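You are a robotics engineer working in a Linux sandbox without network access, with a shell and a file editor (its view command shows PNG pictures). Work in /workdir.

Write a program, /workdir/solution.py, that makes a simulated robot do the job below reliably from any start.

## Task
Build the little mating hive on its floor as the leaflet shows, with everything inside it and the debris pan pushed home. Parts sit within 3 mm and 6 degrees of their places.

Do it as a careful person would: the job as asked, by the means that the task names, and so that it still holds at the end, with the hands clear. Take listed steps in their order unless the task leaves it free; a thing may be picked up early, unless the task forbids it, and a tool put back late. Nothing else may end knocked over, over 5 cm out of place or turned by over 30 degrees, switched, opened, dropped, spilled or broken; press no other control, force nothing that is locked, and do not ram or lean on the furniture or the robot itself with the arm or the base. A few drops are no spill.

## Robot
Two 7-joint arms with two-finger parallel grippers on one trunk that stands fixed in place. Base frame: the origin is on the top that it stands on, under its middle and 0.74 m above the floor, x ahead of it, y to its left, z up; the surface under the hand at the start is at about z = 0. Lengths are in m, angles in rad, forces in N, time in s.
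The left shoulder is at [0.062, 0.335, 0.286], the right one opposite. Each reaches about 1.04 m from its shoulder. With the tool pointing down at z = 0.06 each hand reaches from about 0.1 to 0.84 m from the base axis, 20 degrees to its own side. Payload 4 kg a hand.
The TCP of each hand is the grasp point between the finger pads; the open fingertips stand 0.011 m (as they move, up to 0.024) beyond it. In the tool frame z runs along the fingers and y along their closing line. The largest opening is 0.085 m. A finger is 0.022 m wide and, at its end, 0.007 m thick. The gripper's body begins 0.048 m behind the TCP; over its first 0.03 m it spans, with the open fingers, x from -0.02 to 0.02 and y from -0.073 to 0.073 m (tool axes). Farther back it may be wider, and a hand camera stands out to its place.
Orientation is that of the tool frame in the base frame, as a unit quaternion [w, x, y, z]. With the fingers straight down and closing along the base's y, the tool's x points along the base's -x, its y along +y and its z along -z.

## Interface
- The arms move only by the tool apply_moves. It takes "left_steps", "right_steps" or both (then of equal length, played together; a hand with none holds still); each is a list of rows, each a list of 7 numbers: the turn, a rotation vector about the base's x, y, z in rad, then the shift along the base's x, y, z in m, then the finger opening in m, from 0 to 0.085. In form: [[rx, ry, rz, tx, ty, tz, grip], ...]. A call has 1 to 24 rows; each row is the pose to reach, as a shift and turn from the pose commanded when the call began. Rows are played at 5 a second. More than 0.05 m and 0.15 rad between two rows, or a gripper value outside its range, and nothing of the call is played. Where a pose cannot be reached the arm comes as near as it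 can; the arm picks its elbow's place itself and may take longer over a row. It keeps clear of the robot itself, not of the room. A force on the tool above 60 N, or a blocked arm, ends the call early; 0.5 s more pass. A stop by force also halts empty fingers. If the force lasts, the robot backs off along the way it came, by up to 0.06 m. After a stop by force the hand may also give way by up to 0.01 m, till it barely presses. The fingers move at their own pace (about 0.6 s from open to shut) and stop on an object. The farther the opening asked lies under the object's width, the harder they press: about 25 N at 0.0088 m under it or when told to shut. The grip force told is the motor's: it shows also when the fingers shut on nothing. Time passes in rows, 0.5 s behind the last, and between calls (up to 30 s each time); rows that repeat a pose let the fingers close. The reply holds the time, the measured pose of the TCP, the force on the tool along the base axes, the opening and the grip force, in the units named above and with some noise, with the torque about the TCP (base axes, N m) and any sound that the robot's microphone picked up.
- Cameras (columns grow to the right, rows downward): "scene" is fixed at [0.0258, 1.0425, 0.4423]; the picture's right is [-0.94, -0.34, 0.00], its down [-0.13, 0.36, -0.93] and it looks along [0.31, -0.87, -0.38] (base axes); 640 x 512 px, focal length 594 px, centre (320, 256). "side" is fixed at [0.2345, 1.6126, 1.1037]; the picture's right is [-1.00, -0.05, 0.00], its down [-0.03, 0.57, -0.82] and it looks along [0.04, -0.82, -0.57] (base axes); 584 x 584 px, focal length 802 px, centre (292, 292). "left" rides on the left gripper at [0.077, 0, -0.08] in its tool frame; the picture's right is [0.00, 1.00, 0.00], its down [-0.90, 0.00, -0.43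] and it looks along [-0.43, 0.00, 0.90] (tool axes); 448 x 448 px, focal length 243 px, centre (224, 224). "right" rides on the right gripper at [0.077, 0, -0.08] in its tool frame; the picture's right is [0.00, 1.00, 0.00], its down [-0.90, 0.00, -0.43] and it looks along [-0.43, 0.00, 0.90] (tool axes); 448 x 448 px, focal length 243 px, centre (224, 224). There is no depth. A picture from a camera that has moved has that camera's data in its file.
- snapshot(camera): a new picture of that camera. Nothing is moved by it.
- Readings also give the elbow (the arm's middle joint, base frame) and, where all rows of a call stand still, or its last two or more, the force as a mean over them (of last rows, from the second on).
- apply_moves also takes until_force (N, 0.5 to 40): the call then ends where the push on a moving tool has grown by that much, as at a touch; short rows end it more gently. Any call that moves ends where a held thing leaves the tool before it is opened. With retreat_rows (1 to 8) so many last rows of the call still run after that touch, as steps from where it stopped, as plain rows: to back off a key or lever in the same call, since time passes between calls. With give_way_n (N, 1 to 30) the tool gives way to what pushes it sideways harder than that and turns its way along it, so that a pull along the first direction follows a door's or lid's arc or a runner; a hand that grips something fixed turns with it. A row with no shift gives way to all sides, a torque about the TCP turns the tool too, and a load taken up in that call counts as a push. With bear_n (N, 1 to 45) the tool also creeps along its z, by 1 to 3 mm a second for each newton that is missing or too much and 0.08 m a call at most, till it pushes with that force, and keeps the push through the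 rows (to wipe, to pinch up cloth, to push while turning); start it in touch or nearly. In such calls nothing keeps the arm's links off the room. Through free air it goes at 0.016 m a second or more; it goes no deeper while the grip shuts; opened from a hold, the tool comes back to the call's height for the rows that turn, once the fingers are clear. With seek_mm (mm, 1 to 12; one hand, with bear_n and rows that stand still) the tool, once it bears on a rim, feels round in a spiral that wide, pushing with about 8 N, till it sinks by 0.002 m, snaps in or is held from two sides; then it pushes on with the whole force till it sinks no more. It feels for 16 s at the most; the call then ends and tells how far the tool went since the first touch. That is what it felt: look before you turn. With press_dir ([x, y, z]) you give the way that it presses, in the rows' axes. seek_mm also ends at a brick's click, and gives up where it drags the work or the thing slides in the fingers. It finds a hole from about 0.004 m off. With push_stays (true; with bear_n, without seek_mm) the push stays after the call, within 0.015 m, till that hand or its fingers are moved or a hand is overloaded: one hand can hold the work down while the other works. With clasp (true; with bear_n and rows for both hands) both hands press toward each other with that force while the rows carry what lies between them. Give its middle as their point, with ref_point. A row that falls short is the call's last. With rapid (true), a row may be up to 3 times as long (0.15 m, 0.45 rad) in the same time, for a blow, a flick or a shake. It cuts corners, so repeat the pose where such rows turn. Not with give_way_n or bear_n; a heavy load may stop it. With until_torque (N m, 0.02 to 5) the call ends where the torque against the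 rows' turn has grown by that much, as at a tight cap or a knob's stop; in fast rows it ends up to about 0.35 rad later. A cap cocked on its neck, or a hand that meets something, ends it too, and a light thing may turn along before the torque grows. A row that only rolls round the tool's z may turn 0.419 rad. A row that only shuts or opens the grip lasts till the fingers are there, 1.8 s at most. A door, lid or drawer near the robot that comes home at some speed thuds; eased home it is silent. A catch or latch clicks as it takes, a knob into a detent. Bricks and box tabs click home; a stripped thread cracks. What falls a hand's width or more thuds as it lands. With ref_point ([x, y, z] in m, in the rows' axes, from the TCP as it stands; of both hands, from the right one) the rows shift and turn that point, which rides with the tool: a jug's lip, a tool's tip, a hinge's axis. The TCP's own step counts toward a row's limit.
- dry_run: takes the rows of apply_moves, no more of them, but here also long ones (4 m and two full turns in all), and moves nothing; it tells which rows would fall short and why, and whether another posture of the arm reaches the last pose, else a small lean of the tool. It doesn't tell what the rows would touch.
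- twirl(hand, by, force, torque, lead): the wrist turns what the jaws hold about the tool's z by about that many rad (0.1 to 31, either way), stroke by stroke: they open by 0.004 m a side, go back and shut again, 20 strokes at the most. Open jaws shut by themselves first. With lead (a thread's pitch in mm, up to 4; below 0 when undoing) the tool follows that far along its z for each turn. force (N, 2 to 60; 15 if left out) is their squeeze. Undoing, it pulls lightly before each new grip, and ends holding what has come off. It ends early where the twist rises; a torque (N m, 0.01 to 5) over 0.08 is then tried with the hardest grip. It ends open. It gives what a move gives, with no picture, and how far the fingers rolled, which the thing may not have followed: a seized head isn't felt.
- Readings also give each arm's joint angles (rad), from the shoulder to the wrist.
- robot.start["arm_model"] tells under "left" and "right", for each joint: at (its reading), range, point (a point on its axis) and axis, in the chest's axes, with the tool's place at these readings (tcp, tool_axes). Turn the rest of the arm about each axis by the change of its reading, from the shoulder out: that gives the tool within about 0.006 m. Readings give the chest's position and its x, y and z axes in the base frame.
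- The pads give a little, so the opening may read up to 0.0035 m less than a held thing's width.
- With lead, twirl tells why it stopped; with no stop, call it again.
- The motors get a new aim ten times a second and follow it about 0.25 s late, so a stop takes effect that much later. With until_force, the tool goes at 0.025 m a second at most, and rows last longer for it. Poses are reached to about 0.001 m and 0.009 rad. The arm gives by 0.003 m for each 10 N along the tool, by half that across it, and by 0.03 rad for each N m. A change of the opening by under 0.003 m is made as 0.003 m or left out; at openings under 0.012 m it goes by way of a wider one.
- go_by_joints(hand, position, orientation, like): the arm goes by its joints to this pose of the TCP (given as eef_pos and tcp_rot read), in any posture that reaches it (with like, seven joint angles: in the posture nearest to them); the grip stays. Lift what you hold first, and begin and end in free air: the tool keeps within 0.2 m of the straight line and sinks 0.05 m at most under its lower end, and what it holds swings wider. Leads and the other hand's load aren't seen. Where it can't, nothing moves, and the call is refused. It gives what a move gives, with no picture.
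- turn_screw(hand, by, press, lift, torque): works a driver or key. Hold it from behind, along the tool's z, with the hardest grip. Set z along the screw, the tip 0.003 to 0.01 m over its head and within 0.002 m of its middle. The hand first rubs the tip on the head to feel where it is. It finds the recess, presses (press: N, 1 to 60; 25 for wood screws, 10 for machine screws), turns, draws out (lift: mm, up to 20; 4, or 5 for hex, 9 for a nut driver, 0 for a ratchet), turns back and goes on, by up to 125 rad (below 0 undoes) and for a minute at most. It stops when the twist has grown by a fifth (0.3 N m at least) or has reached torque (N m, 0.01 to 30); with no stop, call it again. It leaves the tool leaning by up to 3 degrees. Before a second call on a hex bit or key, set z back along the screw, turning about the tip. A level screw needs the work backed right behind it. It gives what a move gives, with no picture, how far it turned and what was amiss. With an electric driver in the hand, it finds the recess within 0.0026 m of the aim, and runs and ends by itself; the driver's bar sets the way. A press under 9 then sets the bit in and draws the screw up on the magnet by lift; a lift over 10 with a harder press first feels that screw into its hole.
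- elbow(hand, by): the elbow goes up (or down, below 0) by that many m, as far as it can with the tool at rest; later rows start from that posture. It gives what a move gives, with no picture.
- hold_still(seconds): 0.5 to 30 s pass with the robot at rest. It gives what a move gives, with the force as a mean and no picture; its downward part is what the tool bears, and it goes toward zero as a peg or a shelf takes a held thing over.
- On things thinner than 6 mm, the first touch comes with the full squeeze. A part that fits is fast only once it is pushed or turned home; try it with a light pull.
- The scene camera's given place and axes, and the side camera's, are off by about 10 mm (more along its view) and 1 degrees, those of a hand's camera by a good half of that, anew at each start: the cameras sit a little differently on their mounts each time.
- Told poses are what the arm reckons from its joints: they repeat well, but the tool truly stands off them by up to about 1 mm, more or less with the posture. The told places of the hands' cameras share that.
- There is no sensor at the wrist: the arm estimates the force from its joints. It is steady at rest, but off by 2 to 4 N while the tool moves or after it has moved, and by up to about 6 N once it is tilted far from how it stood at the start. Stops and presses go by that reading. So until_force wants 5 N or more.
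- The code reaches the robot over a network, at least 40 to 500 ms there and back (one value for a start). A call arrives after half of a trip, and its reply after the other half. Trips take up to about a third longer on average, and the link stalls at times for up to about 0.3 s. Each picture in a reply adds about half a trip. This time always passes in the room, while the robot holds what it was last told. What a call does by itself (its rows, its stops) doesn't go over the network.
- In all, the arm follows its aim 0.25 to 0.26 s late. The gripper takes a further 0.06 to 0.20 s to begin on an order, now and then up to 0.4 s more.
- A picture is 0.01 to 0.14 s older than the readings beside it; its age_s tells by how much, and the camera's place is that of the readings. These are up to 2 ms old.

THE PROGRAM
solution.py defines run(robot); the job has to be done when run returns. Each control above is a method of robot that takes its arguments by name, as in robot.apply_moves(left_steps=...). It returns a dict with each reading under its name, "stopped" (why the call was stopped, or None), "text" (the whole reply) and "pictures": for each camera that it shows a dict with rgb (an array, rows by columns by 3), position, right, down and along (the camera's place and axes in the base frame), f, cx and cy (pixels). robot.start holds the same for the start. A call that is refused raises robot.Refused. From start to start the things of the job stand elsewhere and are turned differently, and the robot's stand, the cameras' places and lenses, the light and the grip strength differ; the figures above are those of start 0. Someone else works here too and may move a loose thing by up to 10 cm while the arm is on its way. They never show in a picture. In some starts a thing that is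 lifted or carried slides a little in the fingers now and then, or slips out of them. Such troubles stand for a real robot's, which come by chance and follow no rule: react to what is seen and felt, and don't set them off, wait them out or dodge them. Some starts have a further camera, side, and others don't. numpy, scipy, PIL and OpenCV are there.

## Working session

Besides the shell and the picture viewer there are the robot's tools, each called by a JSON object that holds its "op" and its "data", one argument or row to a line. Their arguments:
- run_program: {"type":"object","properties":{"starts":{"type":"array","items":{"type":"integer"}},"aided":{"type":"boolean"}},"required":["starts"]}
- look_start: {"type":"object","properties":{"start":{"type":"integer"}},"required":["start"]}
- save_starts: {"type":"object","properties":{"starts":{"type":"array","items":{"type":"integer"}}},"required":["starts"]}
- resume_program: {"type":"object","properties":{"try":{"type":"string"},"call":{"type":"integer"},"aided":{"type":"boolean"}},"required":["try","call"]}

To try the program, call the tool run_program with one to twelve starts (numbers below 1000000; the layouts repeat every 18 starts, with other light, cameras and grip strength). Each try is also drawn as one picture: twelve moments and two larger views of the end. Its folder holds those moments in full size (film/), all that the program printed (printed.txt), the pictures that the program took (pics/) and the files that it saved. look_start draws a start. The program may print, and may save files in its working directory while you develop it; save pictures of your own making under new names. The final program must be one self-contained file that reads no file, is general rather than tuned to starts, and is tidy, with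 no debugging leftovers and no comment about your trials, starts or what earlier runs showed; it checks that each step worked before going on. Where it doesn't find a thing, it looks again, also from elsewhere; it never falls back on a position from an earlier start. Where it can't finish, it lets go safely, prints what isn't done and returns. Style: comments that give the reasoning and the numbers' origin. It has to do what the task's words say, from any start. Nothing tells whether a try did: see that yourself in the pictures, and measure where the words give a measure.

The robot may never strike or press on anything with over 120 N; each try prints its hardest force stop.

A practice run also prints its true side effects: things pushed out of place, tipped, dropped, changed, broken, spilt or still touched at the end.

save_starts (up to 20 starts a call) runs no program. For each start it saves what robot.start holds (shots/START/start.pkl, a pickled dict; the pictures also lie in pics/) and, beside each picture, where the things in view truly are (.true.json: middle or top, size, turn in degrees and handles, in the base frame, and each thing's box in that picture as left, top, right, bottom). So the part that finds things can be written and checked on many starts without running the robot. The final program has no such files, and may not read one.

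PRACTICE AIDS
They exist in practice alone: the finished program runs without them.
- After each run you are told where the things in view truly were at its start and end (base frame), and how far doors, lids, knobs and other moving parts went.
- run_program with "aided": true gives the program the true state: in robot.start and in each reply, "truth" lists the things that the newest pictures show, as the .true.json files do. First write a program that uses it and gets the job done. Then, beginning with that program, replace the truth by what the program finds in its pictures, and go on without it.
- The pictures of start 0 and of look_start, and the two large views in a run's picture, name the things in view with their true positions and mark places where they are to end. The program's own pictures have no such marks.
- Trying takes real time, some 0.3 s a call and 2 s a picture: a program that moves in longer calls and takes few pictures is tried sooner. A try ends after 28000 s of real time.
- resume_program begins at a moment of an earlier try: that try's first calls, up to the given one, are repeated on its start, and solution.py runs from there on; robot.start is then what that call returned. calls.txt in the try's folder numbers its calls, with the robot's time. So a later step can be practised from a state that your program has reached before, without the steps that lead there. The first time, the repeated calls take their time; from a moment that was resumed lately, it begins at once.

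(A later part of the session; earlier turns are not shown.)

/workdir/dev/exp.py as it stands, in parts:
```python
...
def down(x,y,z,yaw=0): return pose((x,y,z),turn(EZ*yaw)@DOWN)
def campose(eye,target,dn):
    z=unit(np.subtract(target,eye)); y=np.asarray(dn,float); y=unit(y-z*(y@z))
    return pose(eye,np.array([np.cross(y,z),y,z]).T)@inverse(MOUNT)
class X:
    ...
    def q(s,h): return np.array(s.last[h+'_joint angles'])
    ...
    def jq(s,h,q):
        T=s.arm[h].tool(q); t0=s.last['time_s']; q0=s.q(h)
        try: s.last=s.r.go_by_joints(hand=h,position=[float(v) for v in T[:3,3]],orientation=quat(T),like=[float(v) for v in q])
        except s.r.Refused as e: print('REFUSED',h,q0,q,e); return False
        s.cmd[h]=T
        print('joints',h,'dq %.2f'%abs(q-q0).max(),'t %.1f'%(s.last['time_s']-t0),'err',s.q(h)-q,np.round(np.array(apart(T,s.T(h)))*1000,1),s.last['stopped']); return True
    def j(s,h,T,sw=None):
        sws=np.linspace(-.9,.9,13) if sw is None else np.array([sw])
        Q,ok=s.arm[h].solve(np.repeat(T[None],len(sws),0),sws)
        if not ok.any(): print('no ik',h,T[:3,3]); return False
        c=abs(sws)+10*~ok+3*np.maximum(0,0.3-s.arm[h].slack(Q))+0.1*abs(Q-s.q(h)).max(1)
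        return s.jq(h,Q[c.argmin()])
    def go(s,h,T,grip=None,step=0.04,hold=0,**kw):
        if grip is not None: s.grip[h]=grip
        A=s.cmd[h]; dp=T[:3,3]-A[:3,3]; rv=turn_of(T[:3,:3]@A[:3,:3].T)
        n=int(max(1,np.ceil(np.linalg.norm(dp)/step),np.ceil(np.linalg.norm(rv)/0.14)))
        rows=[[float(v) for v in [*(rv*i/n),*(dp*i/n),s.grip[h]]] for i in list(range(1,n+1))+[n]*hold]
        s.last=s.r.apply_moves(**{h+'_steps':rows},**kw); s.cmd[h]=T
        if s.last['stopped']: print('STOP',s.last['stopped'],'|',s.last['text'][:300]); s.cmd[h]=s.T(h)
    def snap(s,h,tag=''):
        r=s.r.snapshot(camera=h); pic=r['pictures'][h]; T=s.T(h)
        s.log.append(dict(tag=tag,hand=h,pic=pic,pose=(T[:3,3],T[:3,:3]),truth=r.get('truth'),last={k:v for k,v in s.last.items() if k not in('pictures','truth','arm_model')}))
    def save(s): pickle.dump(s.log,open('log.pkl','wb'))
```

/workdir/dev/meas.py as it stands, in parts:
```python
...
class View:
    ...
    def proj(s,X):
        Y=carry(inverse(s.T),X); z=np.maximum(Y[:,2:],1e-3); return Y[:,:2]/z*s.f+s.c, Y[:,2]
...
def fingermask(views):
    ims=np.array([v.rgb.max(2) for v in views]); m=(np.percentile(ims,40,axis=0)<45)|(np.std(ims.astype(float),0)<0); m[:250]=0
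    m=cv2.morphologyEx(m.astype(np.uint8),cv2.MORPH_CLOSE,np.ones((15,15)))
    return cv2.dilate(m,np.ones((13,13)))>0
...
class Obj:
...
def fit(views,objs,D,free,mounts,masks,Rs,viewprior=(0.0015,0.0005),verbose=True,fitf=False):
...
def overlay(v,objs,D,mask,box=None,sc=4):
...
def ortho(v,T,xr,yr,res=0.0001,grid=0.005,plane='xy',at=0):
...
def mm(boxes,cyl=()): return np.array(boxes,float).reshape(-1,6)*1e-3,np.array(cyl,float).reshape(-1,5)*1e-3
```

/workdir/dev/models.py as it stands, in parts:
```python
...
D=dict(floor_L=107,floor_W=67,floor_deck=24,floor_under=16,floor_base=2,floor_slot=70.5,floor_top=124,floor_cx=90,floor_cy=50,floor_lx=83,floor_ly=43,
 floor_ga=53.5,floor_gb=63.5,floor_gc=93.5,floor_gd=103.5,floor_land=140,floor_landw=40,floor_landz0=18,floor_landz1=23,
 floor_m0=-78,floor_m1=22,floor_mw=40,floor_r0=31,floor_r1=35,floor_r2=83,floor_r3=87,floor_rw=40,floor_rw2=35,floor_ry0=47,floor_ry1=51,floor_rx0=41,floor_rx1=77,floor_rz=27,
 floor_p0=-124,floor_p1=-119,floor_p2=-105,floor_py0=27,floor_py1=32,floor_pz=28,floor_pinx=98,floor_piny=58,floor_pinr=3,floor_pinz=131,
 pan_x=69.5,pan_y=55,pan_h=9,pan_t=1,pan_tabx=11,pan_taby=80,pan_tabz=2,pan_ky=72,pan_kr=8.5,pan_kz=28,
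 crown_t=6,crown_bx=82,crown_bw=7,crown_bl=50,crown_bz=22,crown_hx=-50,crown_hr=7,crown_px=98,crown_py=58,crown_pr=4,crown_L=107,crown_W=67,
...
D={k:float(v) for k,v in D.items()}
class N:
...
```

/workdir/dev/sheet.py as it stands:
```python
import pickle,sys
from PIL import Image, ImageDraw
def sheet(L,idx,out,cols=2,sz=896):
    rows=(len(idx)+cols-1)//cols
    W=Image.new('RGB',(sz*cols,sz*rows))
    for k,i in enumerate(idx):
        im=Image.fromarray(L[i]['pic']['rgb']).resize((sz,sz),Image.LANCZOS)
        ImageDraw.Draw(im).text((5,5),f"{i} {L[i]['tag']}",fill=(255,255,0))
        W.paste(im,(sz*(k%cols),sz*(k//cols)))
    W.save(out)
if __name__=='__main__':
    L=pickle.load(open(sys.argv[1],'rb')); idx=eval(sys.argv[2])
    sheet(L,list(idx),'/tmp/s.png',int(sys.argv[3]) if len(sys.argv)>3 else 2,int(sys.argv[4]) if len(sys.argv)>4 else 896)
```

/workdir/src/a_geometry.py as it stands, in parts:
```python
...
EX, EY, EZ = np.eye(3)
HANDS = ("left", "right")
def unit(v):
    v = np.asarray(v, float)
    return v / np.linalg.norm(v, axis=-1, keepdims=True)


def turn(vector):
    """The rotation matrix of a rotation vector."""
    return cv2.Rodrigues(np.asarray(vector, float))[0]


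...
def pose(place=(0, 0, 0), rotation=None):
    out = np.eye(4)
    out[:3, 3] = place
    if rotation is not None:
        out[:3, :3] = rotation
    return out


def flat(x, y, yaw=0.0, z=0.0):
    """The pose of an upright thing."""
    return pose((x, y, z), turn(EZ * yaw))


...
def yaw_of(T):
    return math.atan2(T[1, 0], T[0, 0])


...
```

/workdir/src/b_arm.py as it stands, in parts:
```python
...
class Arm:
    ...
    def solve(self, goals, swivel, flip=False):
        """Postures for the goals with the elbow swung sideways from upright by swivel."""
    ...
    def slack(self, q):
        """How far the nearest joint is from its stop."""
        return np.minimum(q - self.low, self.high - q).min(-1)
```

View /tmp/s.png

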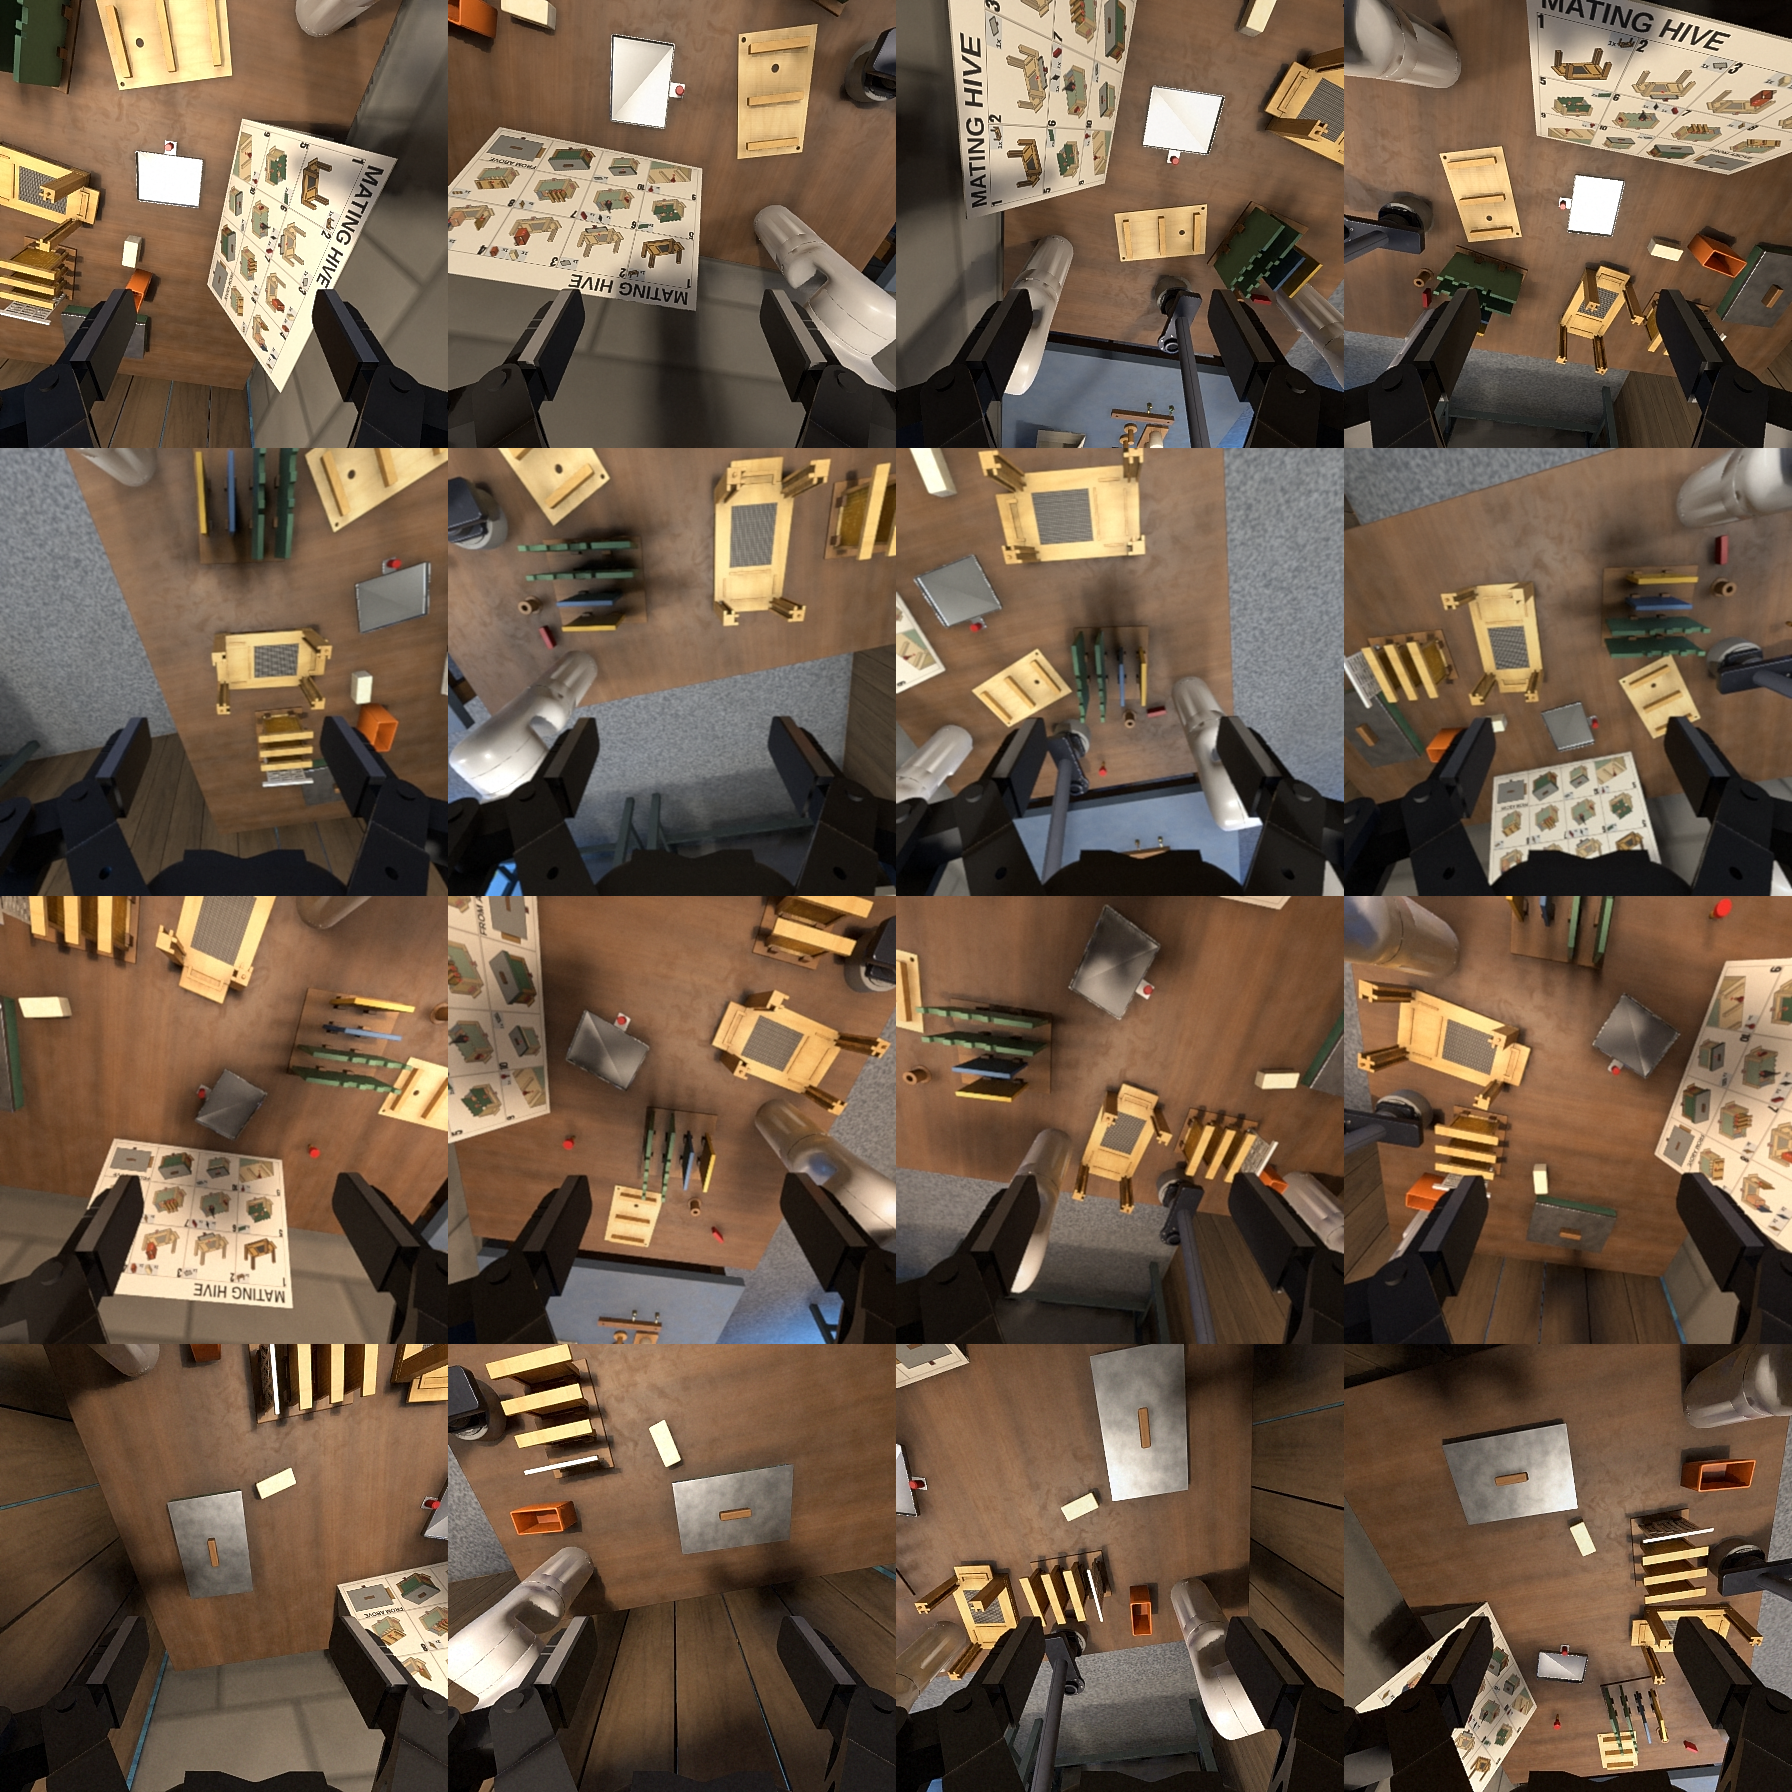

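```bash
cd /workdir; sed -i "s/        print('joints',h,.*/        return True/" dev/exp.py; cat >> dev/exp.py <<'E'
def look(x,h,target,az,el,dist,tag):
    a,e=np.radians([az,el]); d=np.array([np.cos(a)*np.cos(e),np.sin(a)*np.cos(e),np.sin(e)]); eye=np.array(target)+d*dist
    up=unit(EZ-d*d[2]); side=np.cross(d,up); best=None
    for roll in np.radians(np.arange(0,360,30)):
        T=campose(eye,target,up*np.cos(roll)+side*np.sin(roll)); sws=np.linspace(-.45,.45,5)
        Q,ok=x.arm[h].solve(np.repeat(T[None],5,0),sws)
        c=abs(sws)+100*~ok+3*np.maximum(0,0.3-x.arm[h].slack(Q))+0.3*abs(Q-x.q(h)).max(1)+2*(T[2,2]+1)+50*max(0,0.15-T[2,3])
        if best is None or c.min()<best[0]: best=c.min(),Q[c.argmin()]
    if best[0]>50: print('no view',tag); return
    if x.jq(h,best[1]): x.snap(h,tag)
E
cat src/a_geometry.py src/b_arm.py dev/exp.py > solution.py; cat >> solution.py <<'E'
def run(robot):
    x=X(robot)
    x.j('right',down(0.36,-0.2,0.36),0)
    R=(0.437,-0.274,0.03)
    for az,el in [(90,50),(150,45),(180,60),(20,60),(90,85)]: look(x,'right',R,az,el,0.33,'roof')
    look(x,'right',(0.159,-0.06,0.04),-40,45,0.32,'frack'); look(x,'right',(0.159,-0.06,0.04),0,35,0.3,'frack')
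    x.j('right',down(0.36,-0.3,0.36),0)
    C=(0.521,0.475,0.02)
    for az,el in [(90,60),(130,45),(200,65),(-120,50)]: look(x,'left',C,az,el,0.24,'cell')
    x.j('left',down(0.36,0.5,0.3),0)
    for az,el in [(90,60),(30,60)]: look(x,'left',(0.19,0.6,0.02),az,el,0.28,'holder')
    look(x,'left',(0.205,0.446,0.04),130,50,0.3,'notch')
    x.j('left',down(0.36,0.5,0.36),0)
    look(x,'left',(0.68,0.2,0.12),120,40,0.5,'leaflet'); look(x,'left',(0.68,0.15,0.12),165,45,0.5,'leaflet')
    x.j('left',down(0.36,0.25,0.36),0)
    x.j('right',down(0.437,-0.274,0.2,np.radians(-3)),0); x.go('right',down(0.437,-0.274,0.064,np.radians(-3)),0.04,step=0.02); x.snap('right','roofgrip')
    x.go('right',x.cmd['right'],0.004,hold=4); print(x.last['right_finger_gap'],x.last['right_grasp_force'],x.last['right_ft_force'])
    x.go('right',down(0.437,-0.274,0.3,np.radians(-3)),hold=3); print(x.last['right_finger_gap'],x.last['right_ft_force'])
    T=pose((0.40,-0.2,0.4),turn([np.radians(60),0,0])@x.cmd['right'][:3,:3]); x.go('right',T)
    c=(T@np.array([0,0,0.05,1]))[:3]
    look(x,'left',c,90,5,0.3,'under'); look(x,'left',c,115,10,0.3,'under')
    x.j('left',down(0.36,0.25,0.36),0)
    x.go('right',down(0.437,-0.274,0.3,np.radians(-3))); x.go('right',down(0.437,-0.274,0.065,np.radians(-3))); x.go('right',x.cmd['right'],0.04,hold=3); x.go('right',down(0.437,-0.274,0.3,np.radians(-3)))
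    x.save()
E
```

```text
(no output)
```

{"op": "run_program", "data": {
  "starts": [6],
  "aided": true
}}

```text
start 6: the program ran to its end; ended at 174 s after 51 calls; force stops 0; side effects: pressed on lean to frame with the arm or base; picture: runs/010_start6/film.png
truly, at the start (base frame, m): hive floor middle [0.126, 0.176, 0.067], turned 171.0 degrees; debris pan middle [0.454, 0.246, 0.014], turned -19.0 degrees; notched side wall middle [0.293, 0.452, 0.058], turned -86.0 degrees; notched side wall middle [0.337, 0.455, 0.058], turned -86.0 degrees; entrance wall middle [0.205, 0.446, 0.058], turned -86.0 degrees; end wall middle [0.249, 0.449, 0.058], turned -86.0 degrees; wax frame middle [0.159, -0.077, 0.051], turned -91.0 degrees; wax frame middle [0.159, -0.031, 0.051], turned -91.0 degrees; wax frame middle [0.16, 0.015, 0.051], turned -91.0 degrees; queen excluder middle [0.158, -0.123, 0.057], turned -91.0 degrees; feeder middle [0.065, -0.205, 0.04], turned 83.0 degrees; bee candy middle [0.328, -0.125, 0.017], turned 13.0 degrees; crown board middle [0.345, 0.712, 0.011], turned 87.0 degrees; queen cell middle [0.521, 0.475, 0.022], turned -80.0 degrees; entrance block middle [0.088, 0.724, 0.012], turned 46.0 degrees; hive roof middle [0.437, -0.274, 0.029], turned 177.0 degrees
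truly, at the end (base frame, m): hive floor middle [0.126, 0.176, 0.067], turned 171.0 degrees; debris pan middle [0.454, 0.246, 0.014], turned -19.0 degrees; notched side wall middle [0.293, 0.452, 0.058], turned -86.0 degrees; notched side wall middle [0.337, 0.455, 0.058], turned -86.0 degrees; entrance wall middle [0.205, 0.446, 0.058], turned -86.0 degrees; end wall middle [0.249, 0.449, 0.058], turned -86.0 degrees; wax frame middle [0.159, -0.077, 0.051], turned -91.0 degrees; wax frame middle [0.159, -0.031, 0.051], turned -91.0 degrees; wax frame middle [0.16, 0.015, 0.051], turned -91.0 degrees; queen excluder middle [0.158, -0.123, 0.057], turned -91.0 degrees; feeder middle [0.065, -0.205, 0.04], turned 83.0 degrees; bee candy middle [0.328, -0.125, 0.017], turned 13.0 degrees; crown board middle [0.345, 0.712, 0.011], turned 87.0 degrees; queen cell middle [0.521, 0.475, 0.022], turned -80.0 degrees; entrance block middle [0.088, 0.724, 0.012], turned 46.0 degrees; hive roof middle [0.459, -0.324, 0.029], turned 177.0 degrees
no ik right [ 0.36 -0.3   0.36]
0.0039 0.2 [-2.4, 1.3, 2.3]
0.0039 [-2.2, 0.8, 0.2]
STOP stopped in row 7 (right hand): the arm was blocked (upper arm on something outside); the commanded pose is now the measured one | time_s: 134.5
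left_eef_pos: [0.3607, 0.2493, 0.3601]
left_tcp_rot: [0.001, -0.001, 1.0, 0.0]
left_ft_force: [0.6, -0.4, 0.7]
left_torque: [0.02, 0.27, 0.07]
left_finger_gap: 0.085
left_grasp_force: 0.1
left_joint angles: [-0.094, 0.007, -0.353, 1.682, 0.002, 1.452, 2.88]
left_elbow: [0.06, 0.3358, 0
```

```bash
cd /workdir; python3 -c "
import pickle;print(len(pickle.load(open('runs/010_start6/log.pkl','rb'))))" > /tmp/n; python3 dev/sheet.py runs/010_start6/log.pkl "range($(cat /tmp/n))" 5 400
```

```text
(no output)
```

View /tmp/s.png

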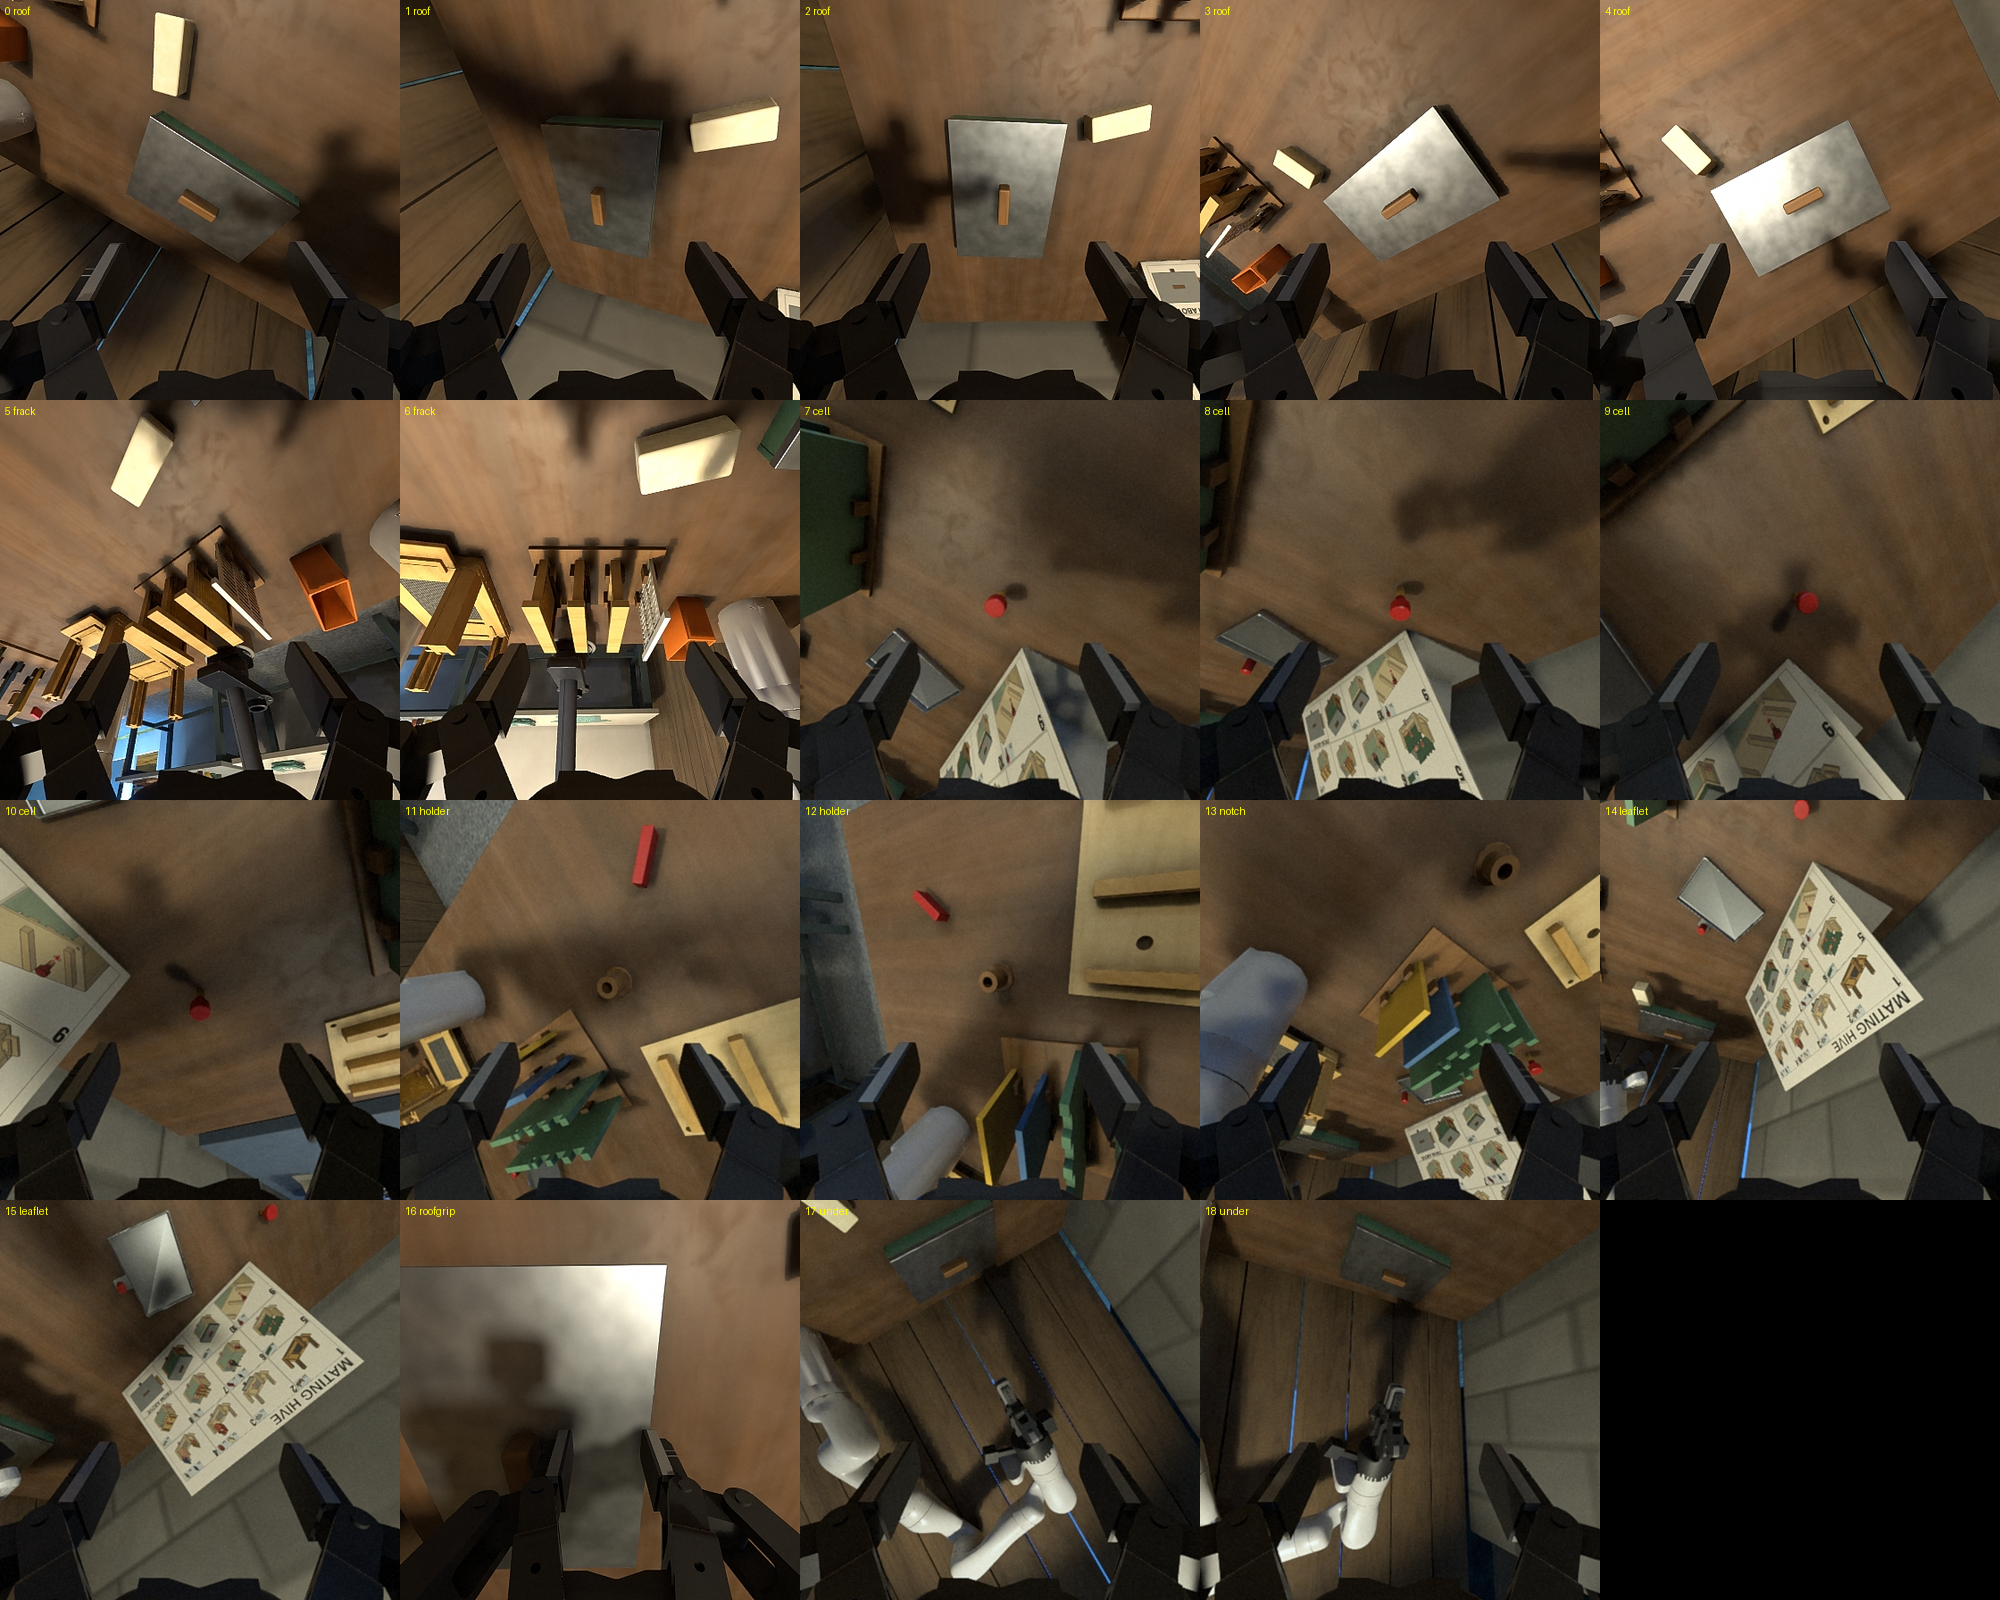

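```bash
cd /workdir; cat > /tmp/m.py <<'E'
import sys; sys.path.insert(0,'/workdir/dev')
from models import *
import models
L=pickle.load(open('/workdir/runs/010_start6/log.pkl','rb'))
D.update(pickle.load(open('/tmp/state2.pkl','rb'))[2]) if False else None
D.update(roof_x=114.5,roof_y=74.5,roof_z=38,roof_hx=30,roof_hy=7,roof_hz=57,cell_r=11,cell_z0=29,cell_z1=43,holder_r=14,holder_z=35,holder_fr=19,holder_fz=4,holder_hr=7)
D.update(leaf_y=205.,leaf_h=290.)
def roof(D): d=N(D,'roof'); return mm([[-d.x,d.x,-d.y,d.y,0,d.z],[-d.hx,d.hx,-d.hy,d.hy,d.z,d.hz]])
def cell(D): d=N(D,'cell'); return mm([],[[0,0,d.r,d.z0,d.z1]])
def holder(D): d=N(D,'holder'); return mm([],[[0,0,d.r,d.fz,d.z],[0,0,d.fr,0,d.fz],[0,0,-d.hr,0,d.z]])
V=[View(l) for l in L[:16]]
for v in V: v.key=''
r=np.radians
objs=[Obj('roof',roof,flat(.437,-.274,r(177))),Obj('candy',candy,flat(.328,-.125,r(13))),Obj('feeder',feeder,flat(.065,-.205,r(83))),Obj('crown',crown,flat(.345,.712,r(87))),
 Obj('block',block,flat(.088,.724,r(46))),Obj('cell',cell,flat(.521,.475),(3,4)),Obj('end',end,flat(.205,.446,r(-86),.008)),Obj('end',end,flat(.249,.449,r(-86),.008)),Obj('side',side,flat(.293,.452,r(-86),.008)),Obj('side',side,flat(.337,.455,r(-86),.008)),
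 Obj('pan',pan,flat(.454,.246,r(-19))@flat(0,.0135))]+[Obj('frame',frame,flat(.159,y,r(-91),.008)) for y in(-.077,-.031,.015)]
for o in objs: o.key=''
masks={h:fingermask([v for v in V if v.hand==h]) for h in HANDS}; mounts={h:np.zeros(6) for h in HANDS}
fit(V,objs,D,[],mounts,masks,[12,12,10,8,8,6,6,4],verbose=False)
free=[k for k in D if k.split('_')[0] in('roof','cell')]
fit(V,objs,D,free,mounts,masks,[6,5,4,3,3,2,2],verbose=False,fitf=False); print(mounts,{k:round(D[k],1) for k in free})
pickle.dump(([v.T for v in V],[o.T for o in objs]),open('/tmp/st6.pkl','wb'))
for o in objs: print(o.name,o.T[:3,3],np.degrees(yaw_of(o.T)))
def vert(v,c):
    d=v.T[:2,3]-c; return flat(*c,np.arctan2(d[1],d[0]))
ims=[ortho(V[i],vert(V[i],objs[5].T[:2,3]),(-.025,.025),(-.01,.055),plane='yz') for i in (8,10)]
ims+=[ortho(V[13],objs[6].T,(-.055,.055),(-.02,.05),res=0.00015,plane='xz',at=-.004)]
ims2=[overlay(V[0],objs,D,masks['right'],(120,100,360,310),3),overlay(V[11],objs,D,masks['left'],(150,130,330,300),4)]
save(ims+ims2,3)
E
python3 /tmp/m.py
```

```text
{'left': array([-0.0051, -0.0021, -0.0055,  0.0004,  0.0007,  0.0014]), 'right': array([ 0.0064,  0.0031,  0.0114, -0.005 ,  0.0033, -0.0042])} {'roof_x': np.float64(115.4), 'roof_y': np.float64(75.2), 'roof_z': np.float64(36.5), 'roof_hx': np.float64(29.3), 'roof_hy': np.float64(7.2), 'roof_hz': np.float64(56.6), 'cell_r': np.float64(10.6), 'cell_z0': np.float64(31.7), 'cell_z1': np.float64(43.1)}
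roof [ 0.4377 -0.2734  0.    ] 176.8347384378278
candy [ 0.3279 -0.1222  0.    ] 12.866848294039697
feeder [ 0.0595 -0.2031  0.    ] 83.28973128014883
crown [0.3437 0.7119 0.    ] 87.16300204189174
block [0.0865 0.7238 0.    ] 47.56868783346959
cell [0.5208 0.4751 0.    ] 0.0
end [0.2044 0.4454 0.008 ] -86.23722207702072
end [0.2482 0.4483 0.008 ] -86.21515809313648
side [0.2924 0.4517 0.008 ] -86.1525159875912
side [0.3358 0.4548 0.008 ] -86.10633015303029
pan [0.462  0.2546 0.    ] -14.718841246583459
frame [ 0.1565 -0.0731  0.008 ] -90.92414988996607
frame [ 0.1579 -0.0257  0.008 ] -91.37073865368009
frame [0.1592 0.0209 0.008 ] -91.38688411088194/workdir/dev/meas.py:89: RuntimeWarning: invalid value encountered in sqrt
  w=np.where(pk,np.minimum(st[:,1:-1],4)**.5*np.exp(-.5*(t[1:-1]/(R*.6))**2),0); j=w.argmax(1)+1; i=np.arange(len(uv))
```

View /tmp/s.png

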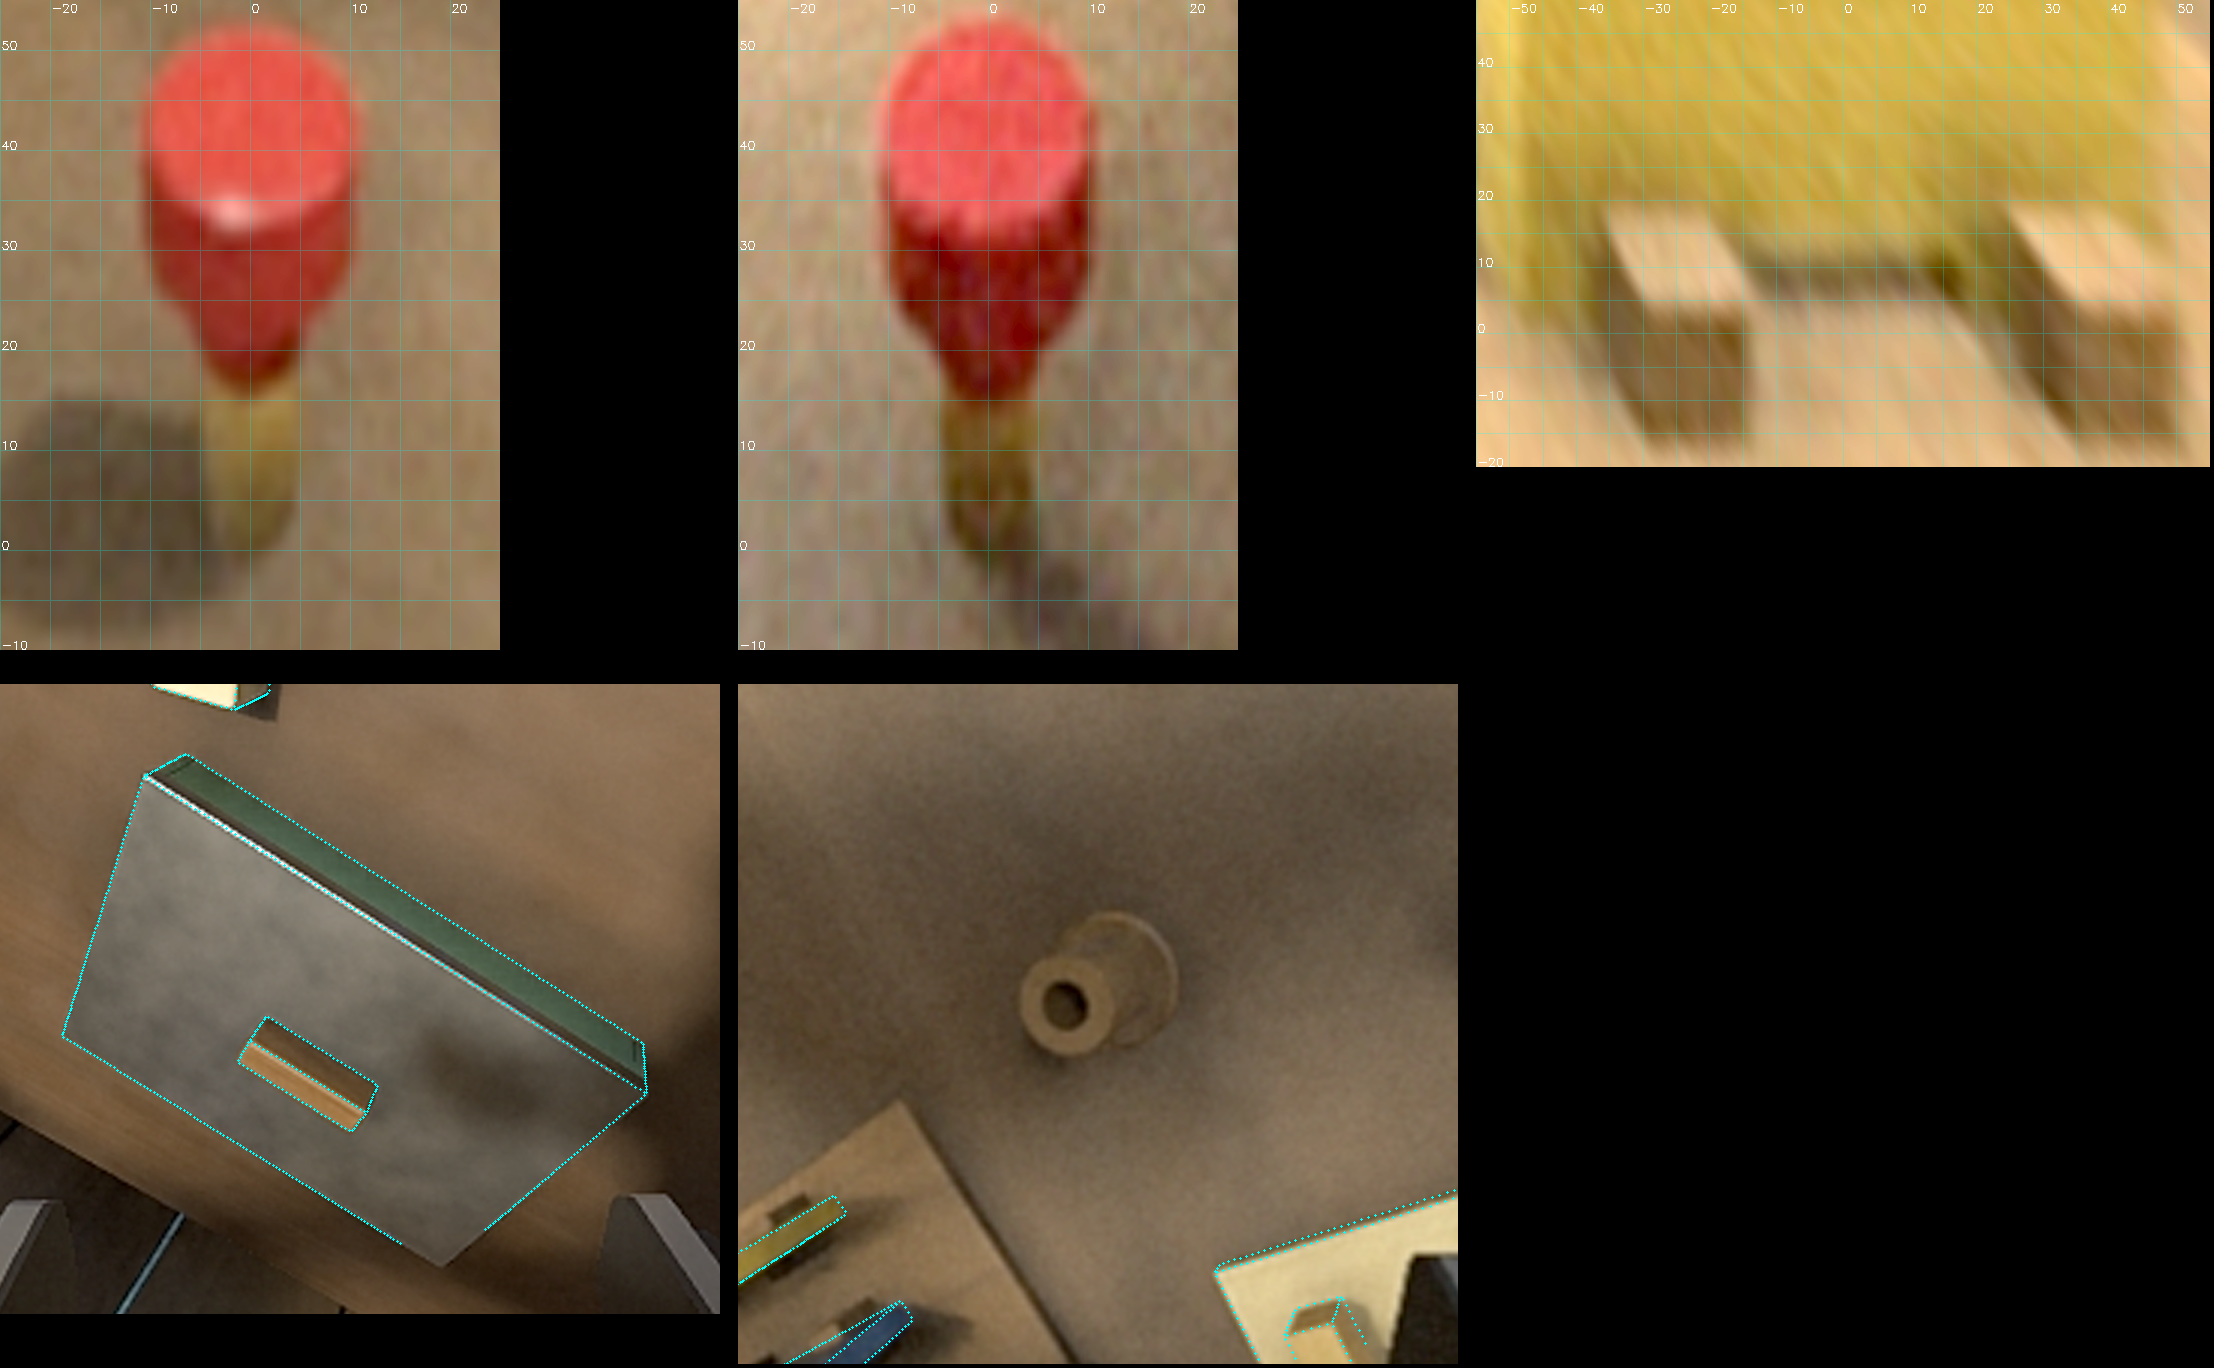

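```bash
cd /workdir; cat > /tmp/m2.py <<'E'
import sys; sys.path.insert(0,'/workdir/dev')
from models import *
L=pickle.load(open('/workdir/runs/010_start6/log.pkl','rb')); Ts,_=pickle.load(open('/tmp/st6.pkl','rb'))
def ray(i,p):
    u=(np.array(p)*1.12-223.5)/242.6; return Ts[i][:3,3],unit(Ts[i][:3,:3]@[*u,1])
def tri(*obs):
    A=np.zeros((3,3)); b=np.zeros(3)
    for i,p in obs:
        o,d=ray(i,p); M=np.eye(3)-np.outer(d,d); A+=M; b+=M@o
    return np.linalg.solve(A,b)
def plane(i,p,z=0):
    o,d=ray(i,p); return o+d*(z-o[2])/d[2]
C=[tri((14,a),(15,b)) for a,b in zip([(213,62),(323,199),(185,290),(145,198)],[(249,62),(363,161),(192,295),(122,192)])]
for c in C: print(c)
print('back',plane(14,(290,108)),plane(7,(225,248)),plane(7,(320,285)))
print('holder',plane(11,(210,186),0.036),plane(12,(190,181),.036),plane(11,(219,179),0),plane(12,(199,177),0),tri((11,(210,186)),(12,(190,181)),(13,(301,71))))
ims=[]
for S in (24,21):
    L=pickle.load(open(f'/workdir/runs/009_start{S}/log.pkl','rb')); V=[View(l) for l in L]
    res=0.002; xs=np.arange(-.45,1.25,res); ys=np.arange(1.1,-.7,-res); A,B=np.meshgrid(xs,ys); P=np.c_[A.ravel(),B.ravel(),0*A.ravel()]
    st=[]
    for v in V:
        uv,z=v.proj(P); uv=uv.reshape(A.shape+(2,)).astype(np.float32); im=cv2.remap(v.rgb,uv[...,0],uv[...,1],cv2.INTER_LINEAR).astype(np.float32)
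        ok=(z.reshape(A.shape)>0)&(uv>0).all(2)&(uv[...,0]<447)&((uv[...,1]<270)|((abs(uv[...,0]-224)<75)&(uv[...,1]<390))); im[~ok]=np.nan; st.append(im)
    im=np.nan_to_num(np.nanmedian(st,0)).astype(np.uint8)
    for x in np.arange(-.4,1.25,.1): u=int((x+.45)/res); im[::3,u]=255; cv2.putText(im,'%.1f'%x,(u,12),0,.4,(255,255,0))
    for y in np.arange(-.6,1.1,.1): u=int((1.1-y)/res); im[u,::3]=255; cv2.putText(im,'%.1f'%y,(2,u),0,.4,(255,255,0))
    ims.append(im)
save(ims,2)
E
python3 /tmp/m2.py 2>/dev/null
```

```text
[0.5776 0.4187 0.0044]
[0.727  0.4266 0.2649]
[0.7449 0.0107 0.2656]
[0.5942 0.0044 0.0129]
back [0.7653 0.4266 0.    ] [0.5827 0.4171 0.    ] [0.7069 0.4418 0.    ]
holder [0.1825 0.629  0.036 ] [0.1853 0.6256 0.036 ] [0.1794 0.6278 0.    ] [0.1797 0.6245 0.    ] [0.1822 0.6247 0.0293]
```

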